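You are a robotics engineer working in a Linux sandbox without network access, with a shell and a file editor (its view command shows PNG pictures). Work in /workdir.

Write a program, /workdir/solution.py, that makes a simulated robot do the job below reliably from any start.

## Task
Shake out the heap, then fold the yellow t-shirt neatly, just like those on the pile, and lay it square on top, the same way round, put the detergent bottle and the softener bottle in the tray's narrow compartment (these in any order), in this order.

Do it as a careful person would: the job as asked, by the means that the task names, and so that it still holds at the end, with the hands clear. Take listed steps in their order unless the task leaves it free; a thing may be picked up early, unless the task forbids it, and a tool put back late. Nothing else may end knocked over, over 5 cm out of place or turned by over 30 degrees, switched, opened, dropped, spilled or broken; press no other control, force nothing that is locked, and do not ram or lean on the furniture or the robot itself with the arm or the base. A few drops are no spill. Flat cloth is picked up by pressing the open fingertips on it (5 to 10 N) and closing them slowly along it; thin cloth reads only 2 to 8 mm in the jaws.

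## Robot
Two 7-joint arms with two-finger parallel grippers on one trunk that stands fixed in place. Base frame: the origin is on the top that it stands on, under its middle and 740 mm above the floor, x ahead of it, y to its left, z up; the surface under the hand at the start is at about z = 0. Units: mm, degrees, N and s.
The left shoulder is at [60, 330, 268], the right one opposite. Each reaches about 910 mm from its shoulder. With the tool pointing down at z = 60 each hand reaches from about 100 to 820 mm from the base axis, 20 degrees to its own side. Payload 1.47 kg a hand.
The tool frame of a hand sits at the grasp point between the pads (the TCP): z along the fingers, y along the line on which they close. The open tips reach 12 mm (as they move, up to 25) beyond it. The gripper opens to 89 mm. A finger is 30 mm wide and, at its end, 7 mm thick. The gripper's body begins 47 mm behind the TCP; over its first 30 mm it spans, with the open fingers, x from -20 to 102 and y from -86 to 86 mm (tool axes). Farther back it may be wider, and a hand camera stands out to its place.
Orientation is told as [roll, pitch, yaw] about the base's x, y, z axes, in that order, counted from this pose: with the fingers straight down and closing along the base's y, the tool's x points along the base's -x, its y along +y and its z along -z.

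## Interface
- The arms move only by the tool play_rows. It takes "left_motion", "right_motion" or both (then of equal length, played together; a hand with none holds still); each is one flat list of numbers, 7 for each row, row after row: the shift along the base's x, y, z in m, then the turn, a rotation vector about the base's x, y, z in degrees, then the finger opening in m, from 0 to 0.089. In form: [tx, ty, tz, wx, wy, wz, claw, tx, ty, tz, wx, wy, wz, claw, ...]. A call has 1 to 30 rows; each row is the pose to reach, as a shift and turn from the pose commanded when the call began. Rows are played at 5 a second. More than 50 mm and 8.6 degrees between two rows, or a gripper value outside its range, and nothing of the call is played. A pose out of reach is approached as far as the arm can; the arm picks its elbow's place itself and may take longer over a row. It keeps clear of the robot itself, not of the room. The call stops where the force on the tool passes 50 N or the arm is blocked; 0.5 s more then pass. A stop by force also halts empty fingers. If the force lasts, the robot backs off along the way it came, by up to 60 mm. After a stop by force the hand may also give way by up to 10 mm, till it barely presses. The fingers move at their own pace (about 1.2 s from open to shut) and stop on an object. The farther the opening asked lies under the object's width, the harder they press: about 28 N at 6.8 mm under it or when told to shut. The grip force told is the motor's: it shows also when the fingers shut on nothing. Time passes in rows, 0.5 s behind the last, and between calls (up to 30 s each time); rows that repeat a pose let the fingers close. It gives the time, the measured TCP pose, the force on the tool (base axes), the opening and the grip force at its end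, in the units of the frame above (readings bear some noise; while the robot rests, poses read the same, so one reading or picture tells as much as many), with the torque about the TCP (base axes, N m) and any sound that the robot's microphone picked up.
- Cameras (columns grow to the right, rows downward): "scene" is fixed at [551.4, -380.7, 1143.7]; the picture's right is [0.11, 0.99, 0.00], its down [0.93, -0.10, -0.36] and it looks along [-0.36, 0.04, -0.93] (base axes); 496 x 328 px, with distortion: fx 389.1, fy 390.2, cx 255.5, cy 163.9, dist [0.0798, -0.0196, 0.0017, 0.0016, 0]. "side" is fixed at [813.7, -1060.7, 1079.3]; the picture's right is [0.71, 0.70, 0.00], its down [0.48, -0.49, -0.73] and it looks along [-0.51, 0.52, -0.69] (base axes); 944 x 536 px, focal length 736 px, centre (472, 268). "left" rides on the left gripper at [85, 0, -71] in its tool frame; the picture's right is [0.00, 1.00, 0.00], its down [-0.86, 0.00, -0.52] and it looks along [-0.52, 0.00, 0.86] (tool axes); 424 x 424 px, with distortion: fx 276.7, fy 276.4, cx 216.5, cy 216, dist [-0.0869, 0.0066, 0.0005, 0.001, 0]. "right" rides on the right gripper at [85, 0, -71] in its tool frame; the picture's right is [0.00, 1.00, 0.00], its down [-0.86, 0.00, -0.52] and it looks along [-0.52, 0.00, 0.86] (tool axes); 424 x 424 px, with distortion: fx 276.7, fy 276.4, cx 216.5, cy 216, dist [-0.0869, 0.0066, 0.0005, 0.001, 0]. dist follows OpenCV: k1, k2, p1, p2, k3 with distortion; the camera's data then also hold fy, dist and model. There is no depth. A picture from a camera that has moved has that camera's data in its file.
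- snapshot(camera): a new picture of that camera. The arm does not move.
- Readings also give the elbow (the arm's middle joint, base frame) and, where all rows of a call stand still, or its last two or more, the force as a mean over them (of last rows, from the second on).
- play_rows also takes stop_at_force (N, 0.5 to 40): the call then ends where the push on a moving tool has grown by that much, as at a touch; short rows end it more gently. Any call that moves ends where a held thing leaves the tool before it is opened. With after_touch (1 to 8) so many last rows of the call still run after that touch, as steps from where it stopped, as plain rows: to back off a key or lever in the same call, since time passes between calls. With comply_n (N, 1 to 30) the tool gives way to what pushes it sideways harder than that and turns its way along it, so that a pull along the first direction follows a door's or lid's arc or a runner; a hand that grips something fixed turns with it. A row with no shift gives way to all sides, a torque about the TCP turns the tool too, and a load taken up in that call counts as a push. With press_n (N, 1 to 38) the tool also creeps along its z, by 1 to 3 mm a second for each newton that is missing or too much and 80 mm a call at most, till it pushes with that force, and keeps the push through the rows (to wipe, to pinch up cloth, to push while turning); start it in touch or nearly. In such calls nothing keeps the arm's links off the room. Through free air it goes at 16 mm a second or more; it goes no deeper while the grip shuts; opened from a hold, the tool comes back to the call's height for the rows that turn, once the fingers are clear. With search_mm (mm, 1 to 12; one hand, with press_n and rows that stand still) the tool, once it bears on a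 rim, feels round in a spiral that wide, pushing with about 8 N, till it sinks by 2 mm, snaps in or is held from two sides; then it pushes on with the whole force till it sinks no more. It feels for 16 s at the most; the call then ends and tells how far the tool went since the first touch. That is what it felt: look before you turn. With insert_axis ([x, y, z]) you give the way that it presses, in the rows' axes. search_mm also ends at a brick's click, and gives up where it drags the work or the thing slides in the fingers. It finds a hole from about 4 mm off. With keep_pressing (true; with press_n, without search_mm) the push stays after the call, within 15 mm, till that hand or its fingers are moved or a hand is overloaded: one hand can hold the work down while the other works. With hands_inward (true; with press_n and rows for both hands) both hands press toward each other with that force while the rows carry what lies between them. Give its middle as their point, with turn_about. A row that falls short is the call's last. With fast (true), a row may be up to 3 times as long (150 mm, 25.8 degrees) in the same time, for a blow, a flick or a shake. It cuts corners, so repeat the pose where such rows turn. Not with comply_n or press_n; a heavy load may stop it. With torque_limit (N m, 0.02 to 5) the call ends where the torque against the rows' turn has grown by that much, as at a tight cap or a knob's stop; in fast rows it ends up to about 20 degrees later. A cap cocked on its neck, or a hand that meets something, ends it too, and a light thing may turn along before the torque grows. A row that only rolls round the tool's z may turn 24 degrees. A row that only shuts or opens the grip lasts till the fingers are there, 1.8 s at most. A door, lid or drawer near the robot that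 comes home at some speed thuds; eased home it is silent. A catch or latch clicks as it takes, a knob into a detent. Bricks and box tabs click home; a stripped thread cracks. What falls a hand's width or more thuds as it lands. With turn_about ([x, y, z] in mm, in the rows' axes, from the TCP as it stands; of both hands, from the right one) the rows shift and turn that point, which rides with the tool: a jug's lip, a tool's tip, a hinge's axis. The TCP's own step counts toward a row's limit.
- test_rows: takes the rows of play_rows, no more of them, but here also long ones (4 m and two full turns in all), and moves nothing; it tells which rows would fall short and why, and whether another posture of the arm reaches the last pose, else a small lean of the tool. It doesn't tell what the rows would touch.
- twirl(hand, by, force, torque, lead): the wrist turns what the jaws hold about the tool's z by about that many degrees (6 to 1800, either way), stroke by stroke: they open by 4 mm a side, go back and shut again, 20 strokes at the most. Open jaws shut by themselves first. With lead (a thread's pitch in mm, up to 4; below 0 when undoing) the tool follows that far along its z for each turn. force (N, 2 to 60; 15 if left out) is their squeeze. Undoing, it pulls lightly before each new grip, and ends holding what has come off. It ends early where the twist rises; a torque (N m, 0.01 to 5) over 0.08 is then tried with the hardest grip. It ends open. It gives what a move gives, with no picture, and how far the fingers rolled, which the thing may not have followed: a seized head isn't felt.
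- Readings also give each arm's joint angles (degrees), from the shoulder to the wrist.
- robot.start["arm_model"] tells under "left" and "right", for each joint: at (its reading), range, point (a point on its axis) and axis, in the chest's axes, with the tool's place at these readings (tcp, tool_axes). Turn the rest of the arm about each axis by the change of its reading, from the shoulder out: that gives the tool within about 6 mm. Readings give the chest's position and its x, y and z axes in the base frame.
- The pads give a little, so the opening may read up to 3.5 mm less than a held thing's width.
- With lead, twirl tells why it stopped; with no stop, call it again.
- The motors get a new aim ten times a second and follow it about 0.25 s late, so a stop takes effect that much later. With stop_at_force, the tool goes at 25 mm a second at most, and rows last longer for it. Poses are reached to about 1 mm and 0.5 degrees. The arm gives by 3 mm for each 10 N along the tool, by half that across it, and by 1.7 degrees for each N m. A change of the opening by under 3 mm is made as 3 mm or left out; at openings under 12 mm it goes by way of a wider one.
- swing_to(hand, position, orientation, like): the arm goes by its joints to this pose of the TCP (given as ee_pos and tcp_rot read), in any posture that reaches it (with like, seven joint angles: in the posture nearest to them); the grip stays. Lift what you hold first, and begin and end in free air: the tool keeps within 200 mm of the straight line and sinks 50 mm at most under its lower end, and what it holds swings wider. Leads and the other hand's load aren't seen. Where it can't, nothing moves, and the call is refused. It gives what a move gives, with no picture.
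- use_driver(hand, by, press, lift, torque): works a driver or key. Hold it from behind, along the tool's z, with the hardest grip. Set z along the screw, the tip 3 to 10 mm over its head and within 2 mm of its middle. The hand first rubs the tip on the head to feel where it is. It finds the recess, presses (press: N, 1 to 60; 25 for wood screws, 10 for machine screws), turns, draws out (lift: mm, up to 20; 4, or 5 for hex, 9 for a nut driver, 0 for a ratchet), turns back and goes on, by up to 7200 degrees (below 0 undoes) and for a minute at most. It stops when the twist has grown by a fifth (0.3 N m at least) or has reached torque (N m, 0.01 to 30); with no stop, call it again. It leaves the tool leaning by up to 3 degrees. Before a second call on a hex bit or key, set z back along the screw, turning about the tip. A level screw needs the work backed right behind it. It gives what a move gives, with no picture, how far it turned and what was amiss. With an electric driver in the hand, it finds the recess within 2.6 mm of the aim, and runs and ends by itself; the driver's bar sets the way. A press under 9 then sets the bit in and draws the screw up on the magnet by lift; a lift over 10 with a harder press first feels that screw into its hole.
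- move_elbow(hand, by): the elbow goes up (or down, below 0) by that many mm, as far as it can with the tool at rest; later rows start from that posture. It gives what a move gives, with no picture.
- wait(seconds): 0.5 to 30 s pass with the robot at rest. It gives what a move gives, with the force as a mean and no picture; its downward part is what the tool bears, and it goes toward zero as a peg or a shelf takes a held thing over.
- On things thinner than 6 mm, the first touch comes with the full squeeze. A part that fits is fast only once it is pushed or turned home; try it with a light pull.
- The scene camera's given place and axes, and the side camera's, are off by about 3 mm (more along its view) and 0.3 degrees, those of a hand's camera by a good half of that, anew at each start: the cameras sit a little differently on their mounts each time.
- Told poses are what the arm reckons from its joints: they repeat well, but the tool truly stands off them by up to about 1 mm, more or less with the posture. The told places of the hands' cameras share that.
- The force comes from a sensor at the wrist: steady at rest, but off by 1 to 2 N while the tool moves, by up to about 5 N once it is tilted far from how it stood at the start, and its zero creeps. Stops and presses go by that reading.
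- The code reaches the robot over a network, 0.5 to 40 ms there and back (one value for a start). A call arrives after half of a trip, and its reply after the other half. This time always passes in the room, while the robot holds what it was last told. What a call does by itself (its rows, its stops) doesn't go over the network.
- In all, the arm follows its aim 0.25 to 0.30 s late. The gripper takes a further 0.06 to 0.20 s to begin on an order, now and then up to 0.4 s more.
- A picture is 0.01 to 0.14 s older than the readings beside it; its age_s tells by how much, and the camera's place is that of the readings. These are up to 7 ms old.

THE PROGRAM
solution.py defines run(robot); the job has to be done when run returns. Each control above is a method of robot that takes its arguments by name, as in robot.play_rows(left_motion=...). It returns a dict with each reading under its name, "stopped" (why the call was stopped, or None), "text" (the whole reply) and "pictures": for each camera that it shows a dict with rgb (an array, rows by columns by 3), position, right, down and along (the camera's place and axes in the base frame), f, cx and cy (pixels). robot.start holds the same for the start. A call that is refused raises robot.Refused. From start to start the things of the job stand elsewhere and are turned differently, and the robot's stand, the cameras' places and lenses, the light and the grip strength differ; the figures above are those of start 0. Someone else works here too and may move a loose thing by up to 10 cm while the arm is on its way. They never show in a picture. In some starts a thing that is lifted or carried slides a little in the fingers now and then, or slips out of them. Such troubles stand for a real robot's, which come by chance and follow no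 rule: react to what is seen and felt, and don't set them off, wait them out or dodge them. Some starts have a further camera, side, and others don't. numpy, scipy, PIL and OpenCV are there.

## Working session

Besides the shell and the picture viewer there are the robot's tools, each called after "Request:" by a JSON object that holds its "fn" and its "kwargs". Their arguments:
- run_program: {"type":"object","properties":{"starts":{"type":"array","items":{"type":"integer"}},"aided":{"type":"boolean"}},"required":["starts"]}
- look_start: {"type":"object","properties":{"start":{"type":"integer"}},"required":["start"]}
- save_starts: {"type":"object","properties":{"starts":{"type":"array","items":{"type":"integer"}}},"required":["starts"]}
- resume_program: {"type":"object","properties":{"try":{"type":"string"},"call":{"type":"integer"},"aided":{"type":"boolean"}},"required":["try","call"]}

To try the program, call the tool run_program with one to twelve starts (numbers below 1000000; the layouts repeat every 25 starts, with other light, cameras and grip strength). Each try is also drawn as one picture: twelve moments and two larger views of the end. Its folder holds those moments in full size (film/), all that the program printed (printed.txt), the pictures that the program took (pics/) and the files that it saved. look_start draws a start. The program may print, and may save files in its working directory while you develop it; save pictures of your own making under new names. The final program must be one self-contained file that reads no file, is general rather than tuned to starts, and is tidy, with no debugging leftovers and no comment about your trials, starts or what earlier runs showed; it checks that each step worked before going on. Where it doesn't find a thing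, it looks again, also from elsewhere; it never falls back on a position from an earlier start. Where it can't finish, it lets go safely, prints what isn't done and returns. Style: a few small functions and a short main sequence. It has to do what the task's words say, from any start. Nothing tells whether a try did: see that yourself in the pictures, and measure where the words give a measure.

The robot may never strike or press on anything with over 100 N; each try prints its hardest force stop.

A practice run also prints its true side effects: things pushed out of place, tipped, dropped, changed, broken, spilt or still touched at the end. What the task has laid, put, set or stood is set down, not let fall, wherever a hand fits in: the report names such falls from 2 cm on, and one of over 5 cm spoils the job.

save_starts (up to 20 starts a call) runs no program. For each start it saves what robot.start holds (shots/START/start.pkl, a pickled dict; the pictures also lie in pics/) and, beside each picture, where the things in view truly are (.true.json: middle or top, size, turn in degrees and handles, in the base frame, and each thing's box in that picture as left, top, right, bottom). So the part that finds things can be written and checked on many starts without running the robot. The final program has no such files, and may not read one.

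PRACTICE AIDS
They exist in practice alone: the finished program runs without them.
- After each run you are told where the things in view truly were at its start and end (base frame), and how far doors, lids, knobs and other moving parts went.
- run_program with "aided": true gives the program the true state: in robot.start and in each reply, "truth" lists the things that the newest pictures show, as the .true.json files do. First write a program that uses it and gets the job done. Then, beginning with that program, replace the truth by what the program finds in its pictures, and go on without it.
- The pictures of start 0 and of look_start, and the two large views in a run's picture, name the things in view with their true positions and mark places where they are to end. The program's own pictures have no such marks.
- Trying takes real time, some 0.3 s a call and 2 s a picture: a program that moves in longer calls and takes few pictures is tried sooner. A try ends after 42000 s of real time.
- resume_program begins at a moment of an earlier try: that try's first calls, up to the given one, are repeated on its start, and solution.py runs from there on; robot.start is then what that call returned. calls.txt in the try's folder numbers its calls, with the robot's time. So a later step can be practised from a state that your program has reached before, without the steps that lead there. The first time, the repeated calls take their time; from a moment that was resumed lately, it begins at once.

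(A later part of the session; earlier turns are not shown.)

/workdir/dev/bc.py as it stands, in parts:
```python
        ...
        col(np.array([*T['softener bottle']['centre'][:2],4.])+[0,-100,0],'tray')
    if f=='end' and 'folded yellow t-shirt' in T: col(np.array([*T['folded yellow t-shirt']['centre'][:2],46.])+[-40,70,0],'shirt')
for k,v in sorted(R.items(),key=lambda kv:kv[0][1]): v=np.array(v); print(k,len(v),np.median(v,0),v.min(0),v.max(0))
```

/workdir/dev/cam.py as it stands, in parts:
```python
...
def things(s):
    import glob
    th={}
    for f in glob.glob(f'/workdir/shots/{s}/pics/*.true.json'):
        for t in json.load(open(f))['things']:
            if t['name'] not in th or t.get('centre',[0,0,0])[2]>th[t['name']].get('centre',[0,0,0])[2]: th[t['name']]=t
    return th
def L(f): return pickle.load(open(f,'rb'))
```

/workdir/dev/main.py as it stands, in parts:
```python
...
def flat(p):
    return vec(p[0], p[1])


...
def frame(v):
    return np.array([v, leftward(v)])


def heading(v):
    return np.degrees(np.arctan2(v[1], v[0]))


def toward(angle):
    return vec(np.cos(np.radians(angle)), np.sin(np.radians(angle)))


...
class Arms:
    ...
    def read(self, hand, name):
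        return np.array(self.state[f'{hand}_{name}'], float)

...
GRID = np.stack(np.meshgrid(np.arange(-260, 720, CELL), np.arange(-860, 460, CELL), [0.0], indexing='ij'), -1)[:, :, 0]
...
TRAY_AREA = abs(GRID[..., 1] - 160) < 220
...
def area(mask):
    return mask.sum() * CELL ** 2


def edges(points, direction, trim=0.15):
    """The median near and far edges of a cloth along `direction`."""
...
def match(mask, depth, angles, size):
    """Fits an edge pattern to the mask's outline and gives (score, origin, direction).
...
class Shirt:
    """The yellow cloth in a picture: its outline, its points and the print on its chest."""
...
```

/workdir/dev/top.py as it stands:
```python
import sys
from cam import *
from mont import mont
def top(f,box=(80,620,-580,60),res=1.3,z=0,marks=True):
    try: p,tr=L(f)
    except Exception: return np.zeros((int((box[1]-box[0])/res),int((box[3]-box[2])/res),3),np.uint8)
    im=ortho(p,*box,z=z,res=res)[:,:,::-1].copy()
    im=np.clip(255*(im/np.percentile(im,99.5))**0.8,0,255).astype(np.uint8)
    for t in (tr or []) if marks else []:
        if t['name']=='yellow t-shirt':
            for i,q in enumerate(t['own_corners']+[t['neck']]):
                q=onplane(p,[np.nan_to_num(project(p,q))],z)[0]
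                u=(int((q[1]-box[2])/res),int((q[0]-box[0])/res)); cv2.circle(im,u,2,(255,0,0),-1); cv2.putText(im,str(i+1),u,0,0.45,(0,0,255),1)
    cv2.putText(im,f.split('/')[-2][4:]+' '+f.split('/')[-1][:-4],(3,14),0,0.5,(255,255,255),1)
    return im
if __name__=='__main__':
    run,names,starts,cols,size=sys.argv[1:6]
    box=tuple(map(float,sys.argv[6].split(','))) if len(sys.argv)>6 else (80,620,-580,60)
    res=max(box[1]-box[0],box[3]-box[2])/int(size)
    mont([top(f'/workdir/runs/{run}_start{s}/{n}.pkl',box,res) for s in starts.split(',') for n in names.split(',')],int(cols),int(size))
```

View /workdir/dev/v.png

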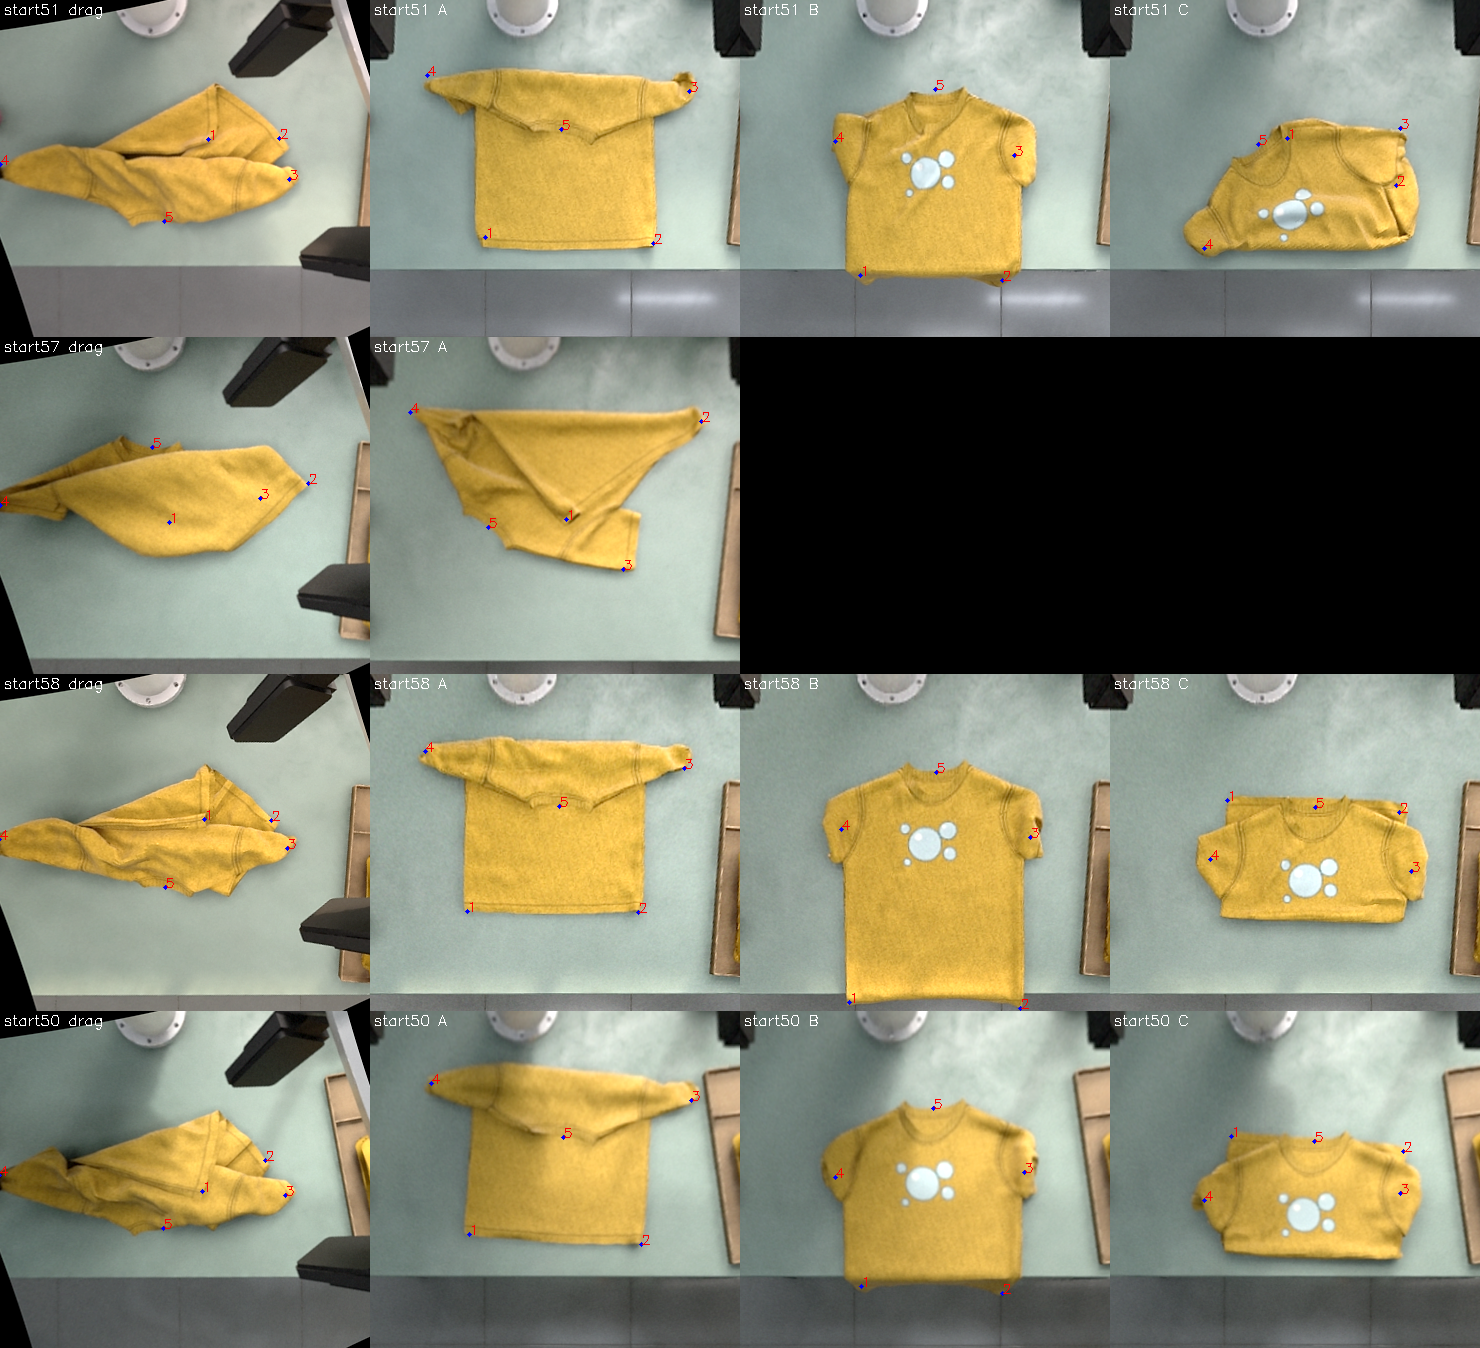

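```bash
cd /workdir/dev; ls ../runs/011_start5[17]/*.pkl | tr '\n' ' ' | sed 's#../runs/011_##g'; python3 top.py 011 find3,heap2,drag2,A2 51,57 4 370 60,660,-600,60; grep -v "^TEXT" ../runs/011_start57/log.txt | sed -n 10,62p | cut -c1-190;  grep -v "^TEXT" ../runs/011_start51/log.txt | sed -n 71,105p | cut -c1-190; grep -h "^span" ../runs/011*/log.txt | awk '$3>1.5' | tr '\n' ' '
```

```text
start51/A.pkl start51/A2.pkl start51/B.pkl start51/C.pkl start51/C_side.pkl start51/bottles.pkl start51/bottles2.pkl start51/drag.pkl start51/drag2.pkl start51/end.pkl start51/end_side.pkl start51/final.pkl start51/find.pkl start51/find2.pkl start51/find3.pkl start51/find4.pkl start51/hang_side.pkl start51/heap.pkl start51/hem_side.pkl start51/near.pkl start51/near2.pkl start51/over_side.pkl start51/put.pkl start51/put2.pkl start51/tray.pkl start51/tray2.pkl start51/tray3.pkl start51/tray4.pkl start57/A.pkl start57/A2.pkl start57/bottles.pkl start57/bottles2.pkl start57/drag.pkl start57/drag2.pkl start57/final.pkl start57/find.pkl start57/find2.pkl start57/find3.pkl start57/find4.pkl start57/heap.pkl start57/heap2.pkl start57/near.pkl start57/near2.pkl start57/put.pkl start57/put2.pkl start57/tray.pkl start57/tray2.pkl TRUTH drag [[391, -297, 2], [322, -51, 4], [348, -136, 12], [360, -542, 51], [258, -327, 2]] {'top_z': 72.0, 'lies_open': 0.47}
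PIC drag call 14
TIME pinched 38.1 782 call 17
   l [323. -74.   2.] -2 [ 0. -0.] F [-0.3 -0.1  8.1] w 4.3 q [ 43  22  14 126  -9  32  62]
   r [ 361. -540.   66.] 20 [-0.  0.] F [ 0.3  0.2 -0.5] w 2.3 q [-41  -6   6 148   1  37 -56]
span 450.45 0.4
span 480.45 0.65
span 495.45 1.2
span 510.45 2.05
TRUTH A [[390, -251, 12], [216, -12, 8], [476, -149, 3], [205, -521, 16], [400, -389, 2]] {'top_z': 31.0, 'lies_open': 0.61}
PIC A call 26
hem 0.65 [ 450. -290.    0.] 168.0
FAILED the hem does not show
TIME failed 50.7 1024 call 26
   l [415. 153. 364.] 0 [14.  1.] F [-0.1 -0.1  0. ] w 88.9 q [ 28 -26   2 119  -7  75  32]
   r [ 481. -280.  463.] 0 [4. 0.] F [0.4 0.2 0.3] w 88.9 q [-37  -8  38  81   5 101   2]
TRUTH find [[390, -251, 12], [216, -12, 8], [476, -149, 3], [205, -521, 16], [400, -389, 2]] {'top_z': 31.0, 'lies_open': 0.61}
PIC find3 call 28
TRUTH find [[390, -251, 12], [216, -12, 8], [476, -149, 3], [205, -521, 16], [400, -389, 2]] {'top_z': 31.0, 'lies_open': 0.61}
PIC find4 call 30
TRUTH heap [[390, -251, 12], [216, -12, 8], [476, -149, 3], [205, -521, 16], [400, -389, 2]] {'top_z': 31.0, 'lies_open': 0.61}
PIC heap2 call 32
TIME pinched 66.7 1240 call 35
   l [371. 479. 330.] 26 [-0. -0.] F [-0.2  0.1  0.2] w 88.9 q [ 10 -30 -27 120 -13  87  14]
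   r [207. -22.   3.] 11 [-0. -0.] F [ 0.3 -1.8  7. ] w 3.1 q [-24 -46  95 149  67  51   6]
TRUTH drag [[445, -271, 2], [375, -534, 79], [309, -297, 1], [429, -93, 9], [302, -141, 25]] {'top_z': 87.0, 'lies_open': 0.42}
PIC drag2 call 40
TIME pinched 86.2 1683 call 43
   l [ 437. -114.    2.] -12 [ 0. -0.] F [ 0.3 -0.8  6.7] w 2.7 q [ 54  36  -5 101   4  42  35]
   r [ 360. -540.   65.] 20 [-0.  0.] F [0.3 0.  0. ] w 2.7 q [-40  -5   5 148   1  37 -56]
span 416.83 0.35
span 446.83 0.4
span 476.83 0.65
span 491.83 1.4
span 506.83 1.9
TRUTH A [[390, -292, 6], [229, -529, 7], [467, -399, 1], [205, -26, 1], [389, -152, 2]] {'top_z': 28.0, 'lies_open': 0.6}
PIC A2 call 53
hem 0.63 [ 444. -250.    0.] -168.0
FAILED the hem does not show
TIME failed 100.5 2086 call 53
   l [415. 153. 365.] 0 [14.  1.] F [-0.1 -0.2  0.2] w 88.9 q [ 50 -27 -13 119 -16  77  39]
   r [ 482. -280.  464.] 0 [4. 0.] F [-0.2  0.   0.4] w 88.9 q [-37  -8  38  81   5 101   2]
TRUTH bottles [[390, -292, 6], [229, -529, 7], [467, -399, 1], [205, -26, 1], [389, -152, 2]] {'top_z': 28.0, 'lies_open': 0.6}
PIC bottles call 55
standing softener bottle 0.98 [ 370. -631.    0.]
standing detergent bottle 0.88 [ 560. -630.    0.]
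TRUTH near [[390, -292, 6], [229, -529, 7], [467, -399, 1], [205, -26, 1], [389, -152, 2]] {'top_z': 28.0, 'lies_open': 0.6}
PIC near call 57
standing softener bottle 1.0 [ 372. -639.    0.]
TIME gripped 112.7 2115 call 59
   l [415. 156. 364.] 0 [14.  1.] F [-0.1 -0.2  0. ] w 88.9 q [ 49 -27 -13 119 -16  77  39]
   r [ 372. -639.   68.] -90 [ 0. -0.] F [-0.3 -0.4  1. ] w 46.4 q [-57   6  12 134  -2  40  47]
TRUTH tray [[390, -292, 6], [229, -529, 7], [467, -399, 1], [205, -26, 1], [389, -152, 2]] {'top_z': 28.0, 'lies_open': 0.6}
FAILED the shirt does not lie square on the pile
TIME failed 128.8 3211 call 68
   l [415. 156. 364.] 0 [14.  1.] F [-0.5  0.   0.2] w 88.8 q [ 38 -26  -5 119 -11  76  35]
   r [ 483. -279.  463.] 0 [ 4. -0.] F [0.  0.  0.1] w 88.8 q [  0  -6   6  80   0 102   7]
TRUTH find [[273, 107, 54], [315, 178, 47], [271, 280, 26], [493, 194, 22], [325, 107, 47]] {'top_z': 99.0, 'lies_open': 0.31}
PIC find3 call 70
TRUTH find [[273, 107, 54], [315, 178, 47], [271, 280, 26], [493, 194, 22], [325, 107, 47]] {'top_z': 99.0, 'lies_open': 0.31}
PIC find4 call 72
TRUTH None [[273, 107, 54], [315, 178, 47], [271, 280, 26], [493, 194, 22], [325, 107, 47]] {'top_z': 99.0, 'lies_open': 0.31}
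TIME pinched 146.5 3612 call 77
   l [370. 479. 330.] 26 [-0.  0.] F [-0.1 -0.3  0. ] w 88.8 q [ 21 -33 -34 120 -18  89  18]
   r [376. 133.  53.] 0 [1. 0.] F [ 0.  -0.7  6.7] w 4.3 q [ 24  33  37 106 -26  49  73]
TRUTH drag [[339, -297, 2], [438, -234, 5], [253, -410, 4], [394, -320, 7], [292, -520, 3]] {'top_z': 75.0, 'lies_open': 0.34}
PIC drag2 call 82
TIME pinched 166.6 4037 call 85
   l [ 441. -249.    3.] -27 [ 0. -0.] F [-0.2 -1.1  7.2] w 4.3 q [ 64  60 -13  60  13  61  24]
   r [ 359. -540.   65.] 20 [0. 0.] F [-0.3  0.1 -0.2] w 4.1 q [-21  -6 -14 149  -2  37 -53]
span 285.51 0.25
span 315.51 0.5
span 345.51 3.6
TRUTH A [[347, -146, 2], [211, -98, 12], [311, -355, 1], [442, -423, 1], [247, -528, 5]] {'top_z': 38.0, 'lies_open': 0.64}
PIC A2 call 93
hem 0.56 [ 412. -254.    0.] -172.0
FAILED the hem does not show
TIME failed 179.2 4264 call 93
   l [416. 156. 365.] 0 [14.  1.] F [0.3 0.4 0.6] w 88.8 q [ 68 -30 -26 118 -23  80  46]
   r [ 483. -279.  464.] 0 [4. 0.] F [ 0.2 -0.1  0.2] w 88.8 q [-14  -7  19  81   2 101   5]
TRUTH bottles [[347, -146, 2], [211, -98, 12], [311, -355, 1], [442, -423, 1], [247, -528, 5]] {'top_z': 38.0, 'lies_open': 0.64}
PIC bottles call 95
standing softener bottle 0.98 [ 272. -626.    0.]
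standing detergent bottle 0.89 [ 385. -656.    0.]
TRUTH near [[347, -146, 2], [211, -98, 12], [311, -355, 1], [442, -423, 1], [247, -528, 5]] {'top_z': 38.0, 'lies_open': 0.64}
PIC near call 97
standing softener bottle 0.99 [ 270.7 -627.3    0. ]
TIME gripped 191.4 4288 call 99
span 504.18 2.6 span 495.49 1.85 span 345.51 3.6 span 486.6 2.25 span 498.81 2.3 span 476.4 1.7 span 477.54 1.75 span 479.53 1.8 span 510.45 2.05 span 506.83 1.9 span 475.68 1.55 span 486.7 2.25 span 483.01 1.8 span 481.38 2.25 
```

View /workdir/dev/v.png

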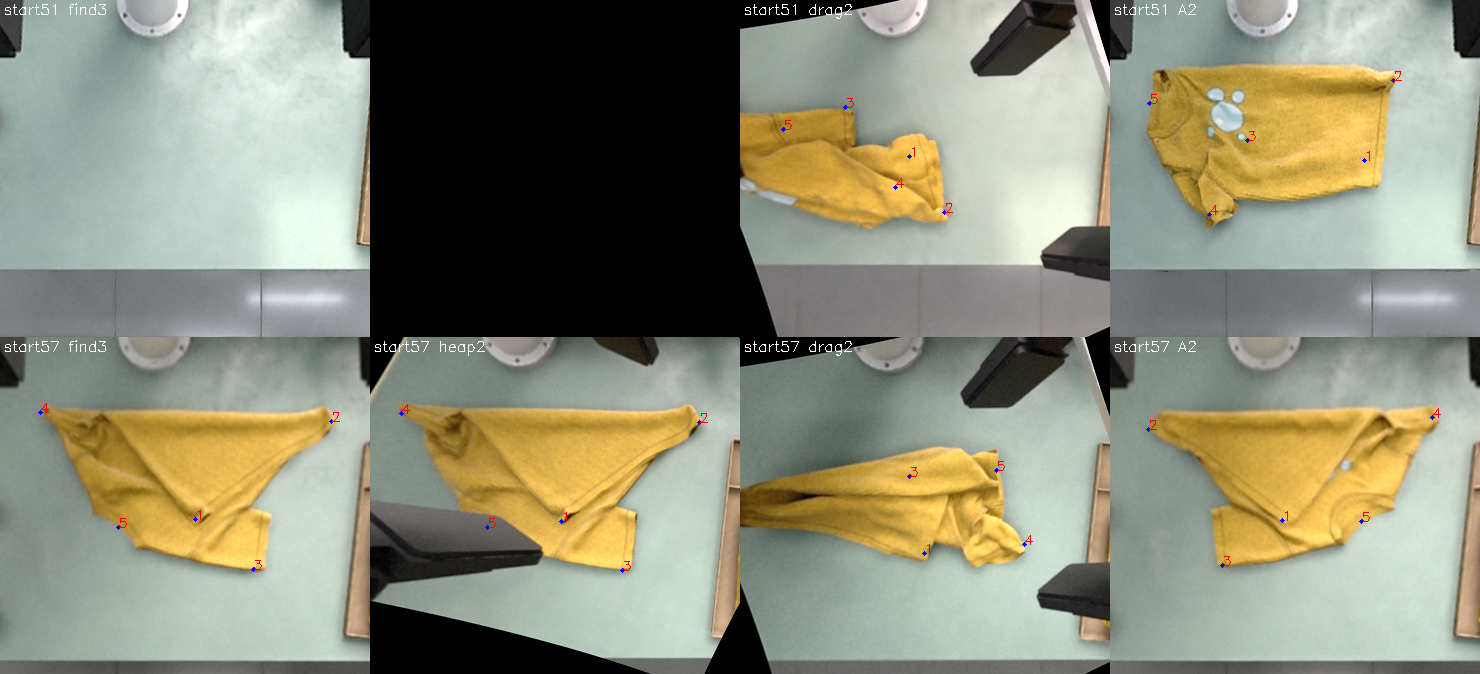

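```bash
cd /workdir/runs; grep -H "MOVED brown" 011*/log.txt; grep -h "^TEXT" 011*/log.txt | sed 's/[0-9.]\+/N/g' | sort | uniq -c | sort -rn | head; grep -v "^TRUTH\|^PIC" 011_start50/log.txt | cut -c1-170 | head -48; for s in 52 54 58 61; do echo == $s;  grep -v "^TRUTH\|^PIC\|^   l" 011_start$s/log.txt | sed -n '/^CHECK/,$p' | cut -c1-150; done
```

```text
011_start50/log.txt:MOVED brown offer tray [325. 125.   8.] [327. 132.   8.] 0
TIME pinched 18.1 267 call 9
   l [415. 155. 364.] 0 [14.  1.] F [0.1 0.3 0.2] w 89.0 q [ 14 -27  13 119  -1  75  26]
   r [ -23. -731.    2.] -172 [-0.  0.] F [0.  1.  7.2] w 3.2 q [-84  12 -16 142   7  27  65]
TIME pinched 42.3 935 call 17
   l [382. -94.   4.] 1 [-0. -0.] F [-1.  -0.3  7.2] w 4.5 q [ 40  29  13 114 -10  38  60]
   r [ 360. -540.   64.] 20 [-0.  0.] F [-0.1  0.1 -0.1] w 3.2 q [-38  -6   3 149   0  37 -55]
span 429.18 0.0
span 459.18 0.35
span 489.18 1.35
span 504.18 2.6
MOVED brown offer tray [325. 125.   8.] [327. 132.   8.] 0
hem 0.93 [ 470. -274.    0.] 176.0
TIME pinched 67.0 1474 call 29
   l [ 466. -163.    3.] 86 [ 0. -1.] F [-0.5  0.1  7.1] w 3.2 q [ 44  46   9  84  -8  50 141]
   r [ 451. -385.    2.] -94 [-0. -0.] F [-1.3  0.2  7.9] w 3.8 q [-49  13  39 144 -18  27 100]
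TIME hem up 73.1 1614 call 32
   l [ 189. -144.  469.] 89 [ 0. -1.] F [-0.2  0.1  0.1] w 2.9 q [ 61  15  20  53  -6 112 167]
   r [ 190. -367.  470.] -90 [-31.   8.] F [ 0.7 -0.3  0.1] w 3.5 q [-46 -29  19  97   0 142  58]
TIME laid B 77.3 1731 call 34
   l [ 635. -145.   21.] 89 [ 7. -6.] F [-0.2  0.5 -0.1] w 2.9 q [ 37  64   6  51  -6  56 131]
   r [ 636. -367.   21.] -90 [0. 0.] F [-0.1  0.   0.2] w 3.5 q [-33  39  34 101 -28  48 104]
collar 0.98 [ 222. -256.    0.] 2.0 5300.0 [141.6  -9.4   0. ]
halve [ 442.2 -257.     0. ] 314.37
TIME pinched 94.7 2184 call 41
   l [ 445. -133.    3.] -91 [ 0. -0.] F [0.2 1.  7. ] w 4.5 q [ 40  40  13  95 -12  46 -33]
   r [ 443. -381.    2.] -90 [-0.  0.] F [-0.2 -0.2  7.2] w 4.5 q [-69  17  57 145 -30  29 105]
TIME unwound 110.4 2559 call 49
   l [415. 155. 365.] 0 [14.  1.] F [0.2 0.8 0.1] w 88.3 q [ 24 -26   6 119  -6  75  30]
   r [ 481. -280.  464.] 0 [ 4. -0.] F [ 0.4 -0.1  0.3] w 89.0 q [  5  -6   2  81   0 101   7]
tray 0.99 [199.6 113.3   0. ] 8.0
collar 0.87 [ 274. -232.    0.] -2.0 5224.0 [145.1 -13.1   0. ]
stack [ 274. -232.    0.] -2.65 223.87 pile [373.7 141.2   0. ] 8.0
TIME pinched 119.0 2797 call 54
   l [ 325. -145.    5.] -3 [ 6. -1.] F [0.5 0.1 7.2] w 6.7 q [ 48  29  15 114 -22  35  76]
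   r [ 485. -149.    4.] -3 [-6.  1.] F [-0.5 -0.4  7.6] w 6.1 q [ 12  22  10 124  -1  40  25]
TIME over 126.4 3169 call 57
   l [287. 256. 404.] 6 [ 4. 41.] F [ 0.   0.2 -0.6] w 6.1 q [ 31 -28  16 116 -27 116  44]
   r [446. 278. 404.] 6 [-8. 39.] F [ 0.4 -1.  -0.2] w 5.8 q [32 33 28 56 16 67 42]
tray 0.99 [199.6 113.3   0. ] 8.0
CHECK beyond [-1.4  4.9  6.3  8.9] print [35.2 -5.4] 4600.0
standing softener bottle 0.98 [ 277. -655.    0.]
standing detergent bottle 0.9 [ 374. -640.    0.]
standing softener bottle 0.97 [ 277. -656.    0.]
TIME gripped 153.6 3678 call 74
   l [415. 154. 365.] 0 [15.  1.] F [0.  0.5 0.3] w 89.0 q [ 28 -26   3 119  -7  75  32]
   r [ 276. -656.   68.] 9 [-0. -0.] F [ 0.4 -0.5  0.8] w 46.4 q [-19  -2 -38 144  -2  38 -63]
STOP 76 stopped in row 20 (right hand): the held thing left the tool; the commanded pose is now the measured one
TIME stop 159.3 3696 call 76
== 52
CHECK beyond [-1.   3.5  6.   7.5] print [23.3  1. ] 4564.0
standing softener bottle 0.98 [ 311.6 -652.8    0. ]
standing detergent bottle 0.9 [ 438. -652.    0.]
standing softener bottle 0.99 [ 312. -654.    0.]
TIME gripped 140.8 3190 call 74
   r [ 311. -655.   68.] 0 [-0. -0.] F [ 0.  -0.2  0.3] w 46.8 q [-12   2 -40 140   2  39 -54]
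STOP 76 stopped in row 12 (right hand): the held thing left the tool; the commanded pose is now the measured one
TIME stop 144.4 3201 call 76
   r [ 413. -379.  103.] 71 [-0.  0.] F [ 0.  -0.4 -0.1] w 40.0 q [ 14 -14 -22 148  -7  45 -74]
FAILED softener bottle stopped in row 12 (right hand): the held thing left the tool; the commanded pose is now the measured one
TIME failed 144.4 3201 call 76
   r [ 413. -379.  103.] 71 [-0.  0.] F [ 0.  -0.4 -0.1] w 40.0 q [ 14 -14 -22 148  -7  45 -74]
MOVED softener bottle [ 309. -655.   64.] [ 378. -445.   64.] 0
standing softener bottle 0.98 [ 378.7 -447.3    0. ]
standing detergent bottle 0.9 [ 438. -652.    0.]
standing softener bottle 0.97 [ 377. -449.    0.]
TIME gripped 159.3 3234 call 84
   r [ 376. -449.   69.] -90 [-0.  0.] F [0.1 0.  0.3] w 46.4 q [-20 -12   0 154   0  38  69]
STOP 85 stopped in row 1 (right hand): the held thing left the tool; the commanded pose is now the measured one
TIME stop 160.6 3238 call 85
   r [ 377. -450.  103.] -90 [-0.  0.] F [-0.1 -0.1  0. ] w 39.6 q [-20 -16   0 152   0  45  69]
FAILED softener bottle stopped in row 1 (right hand): the held thing left the tool; the commanded pose is now the measured one
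TIME failed 160.6 3238 call 85
   r [ 377. -450.  103.] -90 [-0.  0.] F [-0.1 -0.1  0. ] w 39.6 q [-20 -16   0 152   0  45  69]
standing softener bottle 0.99 [ 377. -448.    0.]
standing detergent bottle 0.89 [ 438. -652.    0.]
standing detergent bottle 0.84 [ 438. -656.    0.]
TIME gripped 173.8 3267 call 93
   r [ 438. -655.   68.] -90 [0. 0.] F [ 0.1 -0.1  0.4] w 46.4 q [-18  17 -24 120  10  44  42]
MOVED detergent bottle [ 439. -654.   64.] [301. -91.  99.] 0
tray 1.0 [214. 172.   0.] 0.0
STOP 100 stopped in row 5 (right hand): the force on the tool changed by as much as was asked; the commanded pose now lies on the row's line, as far a
TIME stop 188.6 3317 call 100
   r [214. 110.  72.] 90 [ 0. -0.] F [ 0.   0.  -2.1] w 46.4 q [ 40  12  32 128  -9  42 -12]
TIME down 188.6 3317 call 100
   r [214. 110.  72.] 90 [ 0. -0.] F [ 0.   0.  -2.1] w 46.4 q [ 40  12  32 128  -9  42 -12]
MOVED detergent bottle [301. -91.  99.] [215. 109.  68.] 0
standing detergent bottle 0.96 [214. 106.   0.]
TIME final 194.5 3336 call 106
   r [ 481. -280.  463.] 0 [4. 0.] F [0.  0.3 0.2] w 88.8 q [  5  -6   2  82   0 101   6]
== 54
CHECK beyond [ 4.2  1.1  0.5 10.8] print [24.2 -0.7] 4844.0
standing softener bottle 1.0 [ 358.  -639.3    0. ]
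standing detergent bottle 0.9 [ 541.3 -629.3    0. ]
standing softener bottle 1.0 [ 356. -644.    0.]
TIME gripped 134.4 3280 call 72
   r [ 357. -643.   68.] -90 [0. 0.] F [-0.4  0.7  2.6] w 46.5 q [-64   5  18 136  -2  40  45]
STOP 74 stopped in row 9 (right hand): the held thing left the tool; the commanded pose is now the measured one
TIME stop 137.9 3291 call 74
   r [ 381. -496.  109.] -41 [-0. -1.] F [-0.1 -0.2  2.4] w 40.7 q [-52 -14  25 148   8  46   9]
FAILED softener bottle stopped in row 9 (right hand): the held thing left the tool; the commanded pose is now the measured one
TIME failed 137.9 3291 call 74
   r [ 381. -496.  109.] -41 [-0. -1.] F [-0.1 -0.2  2.4] w 40.7 q [-52 -14  25 148   8  46   9]
MOVED softener bottle [ 355. -641.   64.] [ 363. -524.   64.] 0
standing softener bottle 1.0 [ 365. -523.    0.]
standing detergent bottle 0.9 [ 542. -629.    0.]
standing softener bottle 1.0 [ 364. -527.    0.]
TIME gripped 152.1 3326 call 82
   r [ 364. -527.   69.] -90 [0. 0.] F [-0.2  0.5  0.3] w 46.0 q [-61  -8  28 150   7  38  52]
STOP 84 stopped in row 1 (right hand): the held thing left the tool; the commanded pose is now the measured one
TIME stop 153.5 3330 call 84
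   r [ 364. -516.  102.] -90 [-0. -0.] F [ 0.3  0.2 -0.6] w 40.5 q [-59 -14  28 148   9  45  52]
FAILED softener bottle stopped in row 1 (right hand): the held thing left the tool; the commanded pose is now the measured one
TIME failed 153.5 3330 call 84
   r [ 364. -516.  102.] -90 [-0. -0.] F [ 0.3  0.2 -0.6] w 40.5 q [-59 -14  28 148   9  45  52]
MOVED softener bottle [ 363. -524.   64.] [ 367. -526.   64.] 0
standing softener bottle 1.0 [ 368. -524.    0.]
standing detergent bottle 0.9 [ 541. -630.    0.]
standing detergent bottle 0.87 [ 540. -631.    0.]
TIME gripped 168.5 3364 call 92
   r [ 541. -631.   68.] -90 [ 0. -0.] F [-0.9  0.5  2.5] w 46.5 q [-40  28   9 103  -6  49  62]
STOP 94 stopped in row 30 (right hand): the held thing left the tool; the commanded pose is now the measured one
TIME stop 176.4 3387 call 94
   r [ 419. -211.  104.] 90 [-0. -0.] F [ 0.2  0.  -0.1] w 40.0 q [-33 -14  51 144  14  46 -83]
FAILED detergent bottle stopped in row 30 (right hand): the held thing left the tool; the commanded pose is now the measured one
TIME failed 176.4 3387 call 94
   r [ 419. -211.  104.] 90 [-0. -0.] F [ 0.2  0.  -0.1] w 40.0 q [-33 -14  51 144  14  46 -83]
MOVED detergent bottle [ 539. -630.   64.] [ 420. -212.   64.] 0
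standing softener bottle 1.0 [ 369. -524.    0.]
standing detergent bottle 0.0 [ 229. -201.    0.]
TIME unwound 186.7 3410 call 100
   r [ 481. -282.  463.] 0 [4. 1.] F [0.4 0.  0. ] w 88.8 q [  6  -7   1  82   0 100   6]
standing softener bottle 1.0 [ 370.5 -521.5    0. ]
standing detergent bottle 0.86 [ 422. -211.    0.]
standing detergent bottle 0.69 [ 420. -210.    0.]
TIME gripped 195.9 3430 call 105
   r [ 419. -210.   68.] 90 [0. 0.] F [-0.1 -0.7  0.5] w 46.0 q [ 20  -4  -1 147   0  37 -71]
MOVED detergent bottle [ 420. -212.   64.] [301. -93.  99.] 0
tray 0.99 [292.  155.3   0. ] 2.0
STOP 111 stopped in row 5 (right hand): the force on the tool changed by as much as was asked; the commanded pose now lies on the row's line, as far a
TIME stop 207.4 3468 call 111
   r [294.  94.  72.] 92 [-0. -0.] F [ 0.1  0.2 -2.1] w 46.0 q [ 37  14  25 124  -8  44 -25]
TIME down 207.4 3468 call 111
   r [294.  94.  72.] 92 [-0. -0.] F [ 0.1  0.2 -2.1] w 46.0 q [ 37  14  25 124  -8  44 -25]
MOVED detergent bottle [301. -93.  99.] [293.  91.  68.] 0
standing detergent bottle 0.85 [294.  92.   0.]
TIME final 212.6 3483 call 117
   r [ 482. -278.  463.] 0 [ 4. -0.] F [ 0.  -0.1 -0.3] w 88.8 q [  6  -6   1  81  -1 101   7]
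== 58
CHECK beyond [ 2.6 11.6 12.1 12.8] print [43.1 -7.5] 4404.0
standing softener bottle 0.99 [ 383. -645.    0.]
standing detergent bottle 0.91 [ 502. -630.    0.]
standing softener bottle 1.0 [ 385. -646.    0.]
TIME gripped 133.7 3359 call 73
   r [ 384. -646.   68.] 7 [-0. -0.] F [-0.6 -0.3  0. ] w 46.8 q [-14  10 -30 131   7  41 -56]
MOVED softener bottle [ 387. -647.   64.] [300. -88.  98.] 0
tray 0.99 [305.9 143.3   0. ] -4.0
STOP 79 stopped in row 5 (right hand): the force on the tool changed by as much as was asked; the commanded pose now lies on the row's line, as far al
TIME stop 145.8 3403 call 79
   r [308. 171.  72.] 86 [ 0. -0.] F [-0.4  0.1 -1.5] w 46.8 q [ 45  27  20 105 -12  50 -14]
TIME down 145.8 3403 call 79
   r [308. 171.  72.] 86 [ 0. -0.] F [-0.4  0.1 -1.5] w 46.8 q [ 45  27  20 105 -12  50 -14]
MOVED softener bottle [300. -88.  98.] [308. 173.  68.] 0
standing softener bottle 0.95 [306. 169.   0.]
standing softener bottle 0.0 [ -45. -271.    0.]
standing detergent bottle 0.91 [ 502. -630.    0.]
standing detergent bottle 0.89 [ 506. -628.    0.]
TIME gripped 160.7 3439 call 88
   r [ 506. -628.   69.] -90 [ 0. -0.] F [-0.8  0.   0.5] w 46.4 q [ -6  25 -31 111  17  48  45]
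STOP 90 stopped in row 19 (right hand): the held thing left the tool; the commanded pose is now the measured one
TIME stop 165.6 3453 call 90
   r [ 506. -403.  104.] 28 [ 0. -0.] F [-0.5 -0.9  1. ] w 40.0 q [  6   4 -15 130   1  46 -38]
FAILED detergent bottle stopped in row 19 (right hand): the held thing left the tool; the commanded pose is now the measured one
TIME failed 165.6 3453 call 90
   r [ 506. -403.  104.] 28 [ 0. -0.] F [-0.5 -0.9  1. ] w 40.0 q [  6   4 -15 130   1  46 -38]
MOVED detergent bottle [ 506. -631.   64.] [ 511. -407.   64.] 0
standing softener bottle 0.0 [ 196. -806.    0.]
standing detergent bottle 0.89 [ 507. -406.    0.]
standing detergent bottle 0.87 [ 511.3 -403.3    0. ]
TIME gripped 180.8 3483 call 98
   r [ 511. -402.   69.] -90 [-0. -0.] F [-0.6  0.4  0.4] w 46.4 q [ -8   9  -1 130   0  41  80]
STOP 100 stopped in row 5 (right hand): the held thing left the tool; the commanded pose is now the measured one
TIME stop 183.2 3490 call 100
   r [ 512. -315.  104.] -76 [0. 0.] F [-0.5  0.1  0. ] w 40.0 q [ -2   4   4 129   0  46  79]
FAILED detergent bottle stopped in row 5 (right hand): the held thing left the tool; the commanded pose is now the measured one
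TIME failed 183.2 3490 call 100
   r [ 512. -315.  104.] -76 [0. 0.] F [-0.5  0.1  0. ] w 40.0 q [ -2   4   4 129   0  46  79]
MOVED detergent bottle [ 511. -407.   64.] [ 511. -365.   64.] 0
TIME final 187.3 3500 call 105
   r [ 482. -281.  463.] 0 [ 4. -0.] F [-0.4  0.  -0.3] w 88.7 q [  4  -6   2  82   0 101   6]
== 61
CHECK beyond [-9.2  9.7  7.9  9.7] print [37.9 -7. ] 5388.0
standing softener bottle 1.0 [ 293. -632.    0.]
standing detergent bottle 0.87 [ 429.3 -630.7    0. ]
standing softener bottle 0.99 [ 290. -636.    0.]
TIME gripped 151.8 3719 call 73
   r [ 290. -636.   68.] -90 [-0. -0.] F [-0.1 -0.2  0.6] w 46.0 q [-33  -4 -21 146  -2  38  38]
STOP 74 stopped in row 1 (right hand): the held thing left the tool; the commanded pose is now the measured one
TIME stop 153.0 3722 call 74
   r [ 289. -636.  104.] -90 [0. 0.] F [ 0.  -0.2  0.4] w 40.0 q [-33  -8 -20 143  -4  45  40]
FAILED softener bottle stopped in row 1 (right hand): the held thing left the tool; the commanded pose is now the measured one
TIME failed 153.0 3722 call 74
   r [ 289. -636.  104.] -90 [0. 0.] F [ 0.  -0.2  0.4] w 40.0 q [-33  -8 -20 143  -4  45  40]
MOVED softener bottle [ 290. -635.   64.] [ 292. -638.   64.] 0
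standing softener bottle 1.0 [ 295.5 -634.5    0. ]
standing detergent bottle 0.87 [ 430. -631.    0.]
standing softener bottle 0.98 [ 291. -639.    0.]
TIME gripped 168.2 3753 call 82
   r [ 290. -640.   67.] -90 [-0.  0.] F [ 0.2 -0.4  0.9] w 46.0 q [-32  -2 -21 145  -2  38  38]
MOVED softener bottle [ 292. -638.   64.] [301. -93. 100.] 0
tray 0.96 [200.  164.7   0. ] -2.0
STOP 89 stopped in row 5 (right hand): the force on the tool changed by as much as was asked; the commanded pose now lies on the row's line, as far al
TIME stop 183.8 3801 call 89
   r [201. 192.  71.] 88 [-0.  0.] F [-0.2 -0.3 -1.5] w 46.0 q [ 50  25  28 110 -15  48  -3]
TIME down 183.8 3801 call 89
   r [201. 192.  71.] 88 [-0.  0.] F [-0.2 -0.3 -1.5] w 46.0 q [ 50  25  28 110 -15  48  -3]
MOVED softener bottle [301. -93. 100.] [201. 190.  68.] 0
standing softener bottle 0.95 [198. 188.   0.]
standing softener bottle 0.0 [  48. -360.    0.]
standing detergent bottle 0.87 [ 429.3 -630.7    0. ]
standing detergent bottle 0.83 [ 430. -634.    0.]
TIME gripped 199.6 3835 call 98
   r [ 430. -634.   68.] -90 [-0. -0.] F [ 0.  -0.3  0.8] w 46.0 q [-11  14 -28 125  10  42  44]
MOVED detergent bottle [ 431. -633.   64.] [300. -90.  98.] 0
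tray 0.84 [200.  164.7   0. ] -2.0
STOP 105 stopped in row 5 (right hand): the force on the tool changed by as much as was asked; the commanded pose now lies on the row's line, as far a
TIME stop 215.4 3882 call 105
   r [199. 103.  72.] 88 [-0. -0.] F [-0.4 -0.4 -1.7] w 46.0 q [ 49   9  23 130  -5  42 -12]
TIME down 215.4 3882 call 105
   r [199. 103.  72.] 88 [-0. -0.] F [-0.4 -0.4 -1.7] w 46.0 q [ 49   9  23 130  -5  42 -12]
MOVED detergent bottle [300. -90.  98.] [199. 102.  68.] 0
standing detergent bottle 0.95 [198. 100.   0.]
TIME final 221.8 3896 call 111
   r [ 482. -280.  463.] 0 [4. 0.] F [-0.3 -0.2  0.6] w 88.8 q [ 14  -6  -7  81  -1 101   8]
```

```bash
cd /workdir/dev; cat > ev.py <<'E'
import sys
from cam import *
LOG=[]
g={'log':lambda *a:LOG.append(a)}; exec(open('main.py').read(),g); globals().update({k:v for k,v in g.items() if k not in('project',)})
np.set_printoptions(precision=0,suppress=True,linewidth=220)
run=sys.argv[1]; R=[]
for s in sys.argv[2].split(','):
  t=things(int(s)%25)['folded yellow t-shirt']
  for f,h in (('tray',38),('end',58)):
    try: p,tr=L(f'/workdir/runs/{run}_start{s}/{f}.pkl')
    except: continue
    T=[x for x in tr or [] if x['name']=='folded yellow t-shirt']
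    if T: t=max(T,key=lambda x:x['centre'][2])
    c=flat(t['centre']); a=toward(t['yaw']%180-90); F=frame(a)
    sh=Shirt(p,h,TRAY_AREA); P=sh.points-c; O=P@F.T
    sc,o,d=match(sh.mask,collar_end,range(-30,31,2),120)
    row=[*(o-c)@F.T,heading(d)-heading(a),*edges(P,F[0],.25),*edges(P,F[1],.25),*O.min(0),*O.max(0),*(GRID[sh.chest].mean(0)-c)@F.T]
    R.append((f,row))
    if f=='end': print(s,f,'collar %.2f'%sc,np.array(row[:3]),'edges',np.array(row[3:7]),'min',O.min(0),'max',O.max(0),'print',np.array(row[-2:]),area(sh.chest))
for f in ('tray','end'): print(f,np.median([r for k,r in R if k==f],0),np.std([r for k,r in R if k==f],0))
E
python3 ev.py 011 50,52,53,54,55,56,58,59,60,61; grep -h "^collar" ../runs/011*/log.txt | cut -c1-80
```

```text
50 end collar 0.76 [-112.   -5.    5.] edges [-97. 121. -98. 103.] min [-109.  -99.] max [123. 104.] print [39. -5.] 4600.0
52 end collar 0.86 [-121.   -2.    4.] edges [-108.  123. -100.  100.] min [-111. -100.] max [123. 100.] print [26. -1.] 4564.0
53 end collar 0.94 [-115.    2.    0.] edges [-106.  115.  -96.   96.] min [-114.  -97.] max [122. 101.] print [30. -9.] 5260.0
54 end collar 0.92 [-126.    2.    2.] edges [-112.  110.  -94.  104.] min [-120.  -95.] max [113. 105.] print [22. -1.] 4844.0
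55 end collar 0.97 [-117.    0.    1.] edges [-103.  114.  -92.  104.] min [-114.  -94.] max [118. 105.] print [29. -7.] 5268.0
56 end collar 0.83 [-119.    3.    0.] edges [-107.  115.  -96.  106.] min [-115. -103.] max [121. 107.] print [30.  0.] 4592.0
58 end collar 0.79 [-120.   -9.    4.] edges [-118.  115. -105.  105.] min [-119. -107.] max [124. 107.] print [41. -8.] 4404.0
59 end collar 0.81 [-122.   -5.    1.] edges [-108.  117. -102.   93.] min [-111. -103.] max [121.  95.] print [ 37. -19.] 5432.0
60 end collar 0.83 [-121.   -4.    1.] edges [-107.  114.  -97.  101.] min [-113.  -98.] max [115. 103.] print [ 24. -11.] 5580.0
61 end collar 0.85 [-113.   -4.    5.] edges [ -97.  117. -100.  103.] min [-106. -104.] max [121. 104.] print [37. -7.] 5388.0
tray [-113.   -2.    0. -101.  115.  -90.   90. -112.  -93.  117.   92.   30.   -3.] [2. 2. 1. 2. 2. 2. 2. 4. 2. 2. 2. 1. 3.]
end [-119.   -3.    2. -107.  115.  -98.  103. -113.  -99.  121.  104.   30.   -7.] [4. 4. 2. 6. 4. 4. 4. 4. 4. 3. 3. 6. 5.]
collar 0.98 [ 222. -256.    0.] 2.0 5300.0 [141.6  -9.4   0. ]
collar 0.87 [ 274. -232.    0.] -2.0 5224.0 [145.1 -13.1   0. ]
collar 0.88 [ 236. -152.    0.] -20.0 4604.0 [ 128.1 -108.7    0. ]
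collar 0.86 [ 270. -192.    0.] -6.0 4172.0 [165.8 -76.7   0. ]
collar 0.91 [ 226. -250.    0.] 4.0 5084.0 [135.4  -7.4   0. ]
collar 0.97 [ 272. -232.    0.] 0.0 5096.0 [138.8  -5.7   0. ]
collar 0.98 [ 214. -250.    0.] 0.0 4488.0 [147.1  -3.8   0. ]
collar 0.97 [ 278. -230.    0.] 0.0 4912.0 [147.2  -9.9   0. ]
collar 0.96 [ 218. -246.    0.] 2.0 5340.0 [141.   -7.5   0. ]
collar 0.96 [ 276. -236.    0.] 2.0 5372.0 [143.2  -6.3   0. ]
collar 0.95 [ 210. -246.    0.] 0.0 5380.0 [146.8  -9.5   0. ]
collar 0.96 [ 274. -230.    0.] 0.0 5360.0 [148.5  -8.7   0. ]
collar 0.98 [ 220. -238.    0.] -2.0 5080.0 [141.7 -17.3   0. ]
collar 0.86 [ 274. -240.    0.] 0.0 5064.0 [148.   -7.1   0. ]
collar 0.97 [ 218. -252.    0.] 2.0 4576.0 [142.7  -4.9   0. ]
collar 0.82 [ 268. -222.    0.] -2.0 4660.0 [157.6 -16.1   0. ]
collar 0.92 [ 214. -252.    0.] 4.0 5332.0 [144.3  -5.3   0. ]
collar 0.82 [ 270. -228.    0.] 0.0 5336.0 [153.5 -14.9   0. ]
collar 0.96 [ 222. -236.    0.] 0.0 5244.0 [138.3 -14.1   0. ]
collar 0.89 [ 282. -244.    0.] 4.0 5212.0 [142.6  -1.6   0. ]
collar 0.97 [ 216. -256.    0.] 2.0 5292.0 [143.1  -2.    0. ]
collar 0.83 [ 272. -238.    0.] 2.0 5272.0 [149.8  -3.3   0. ]
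```

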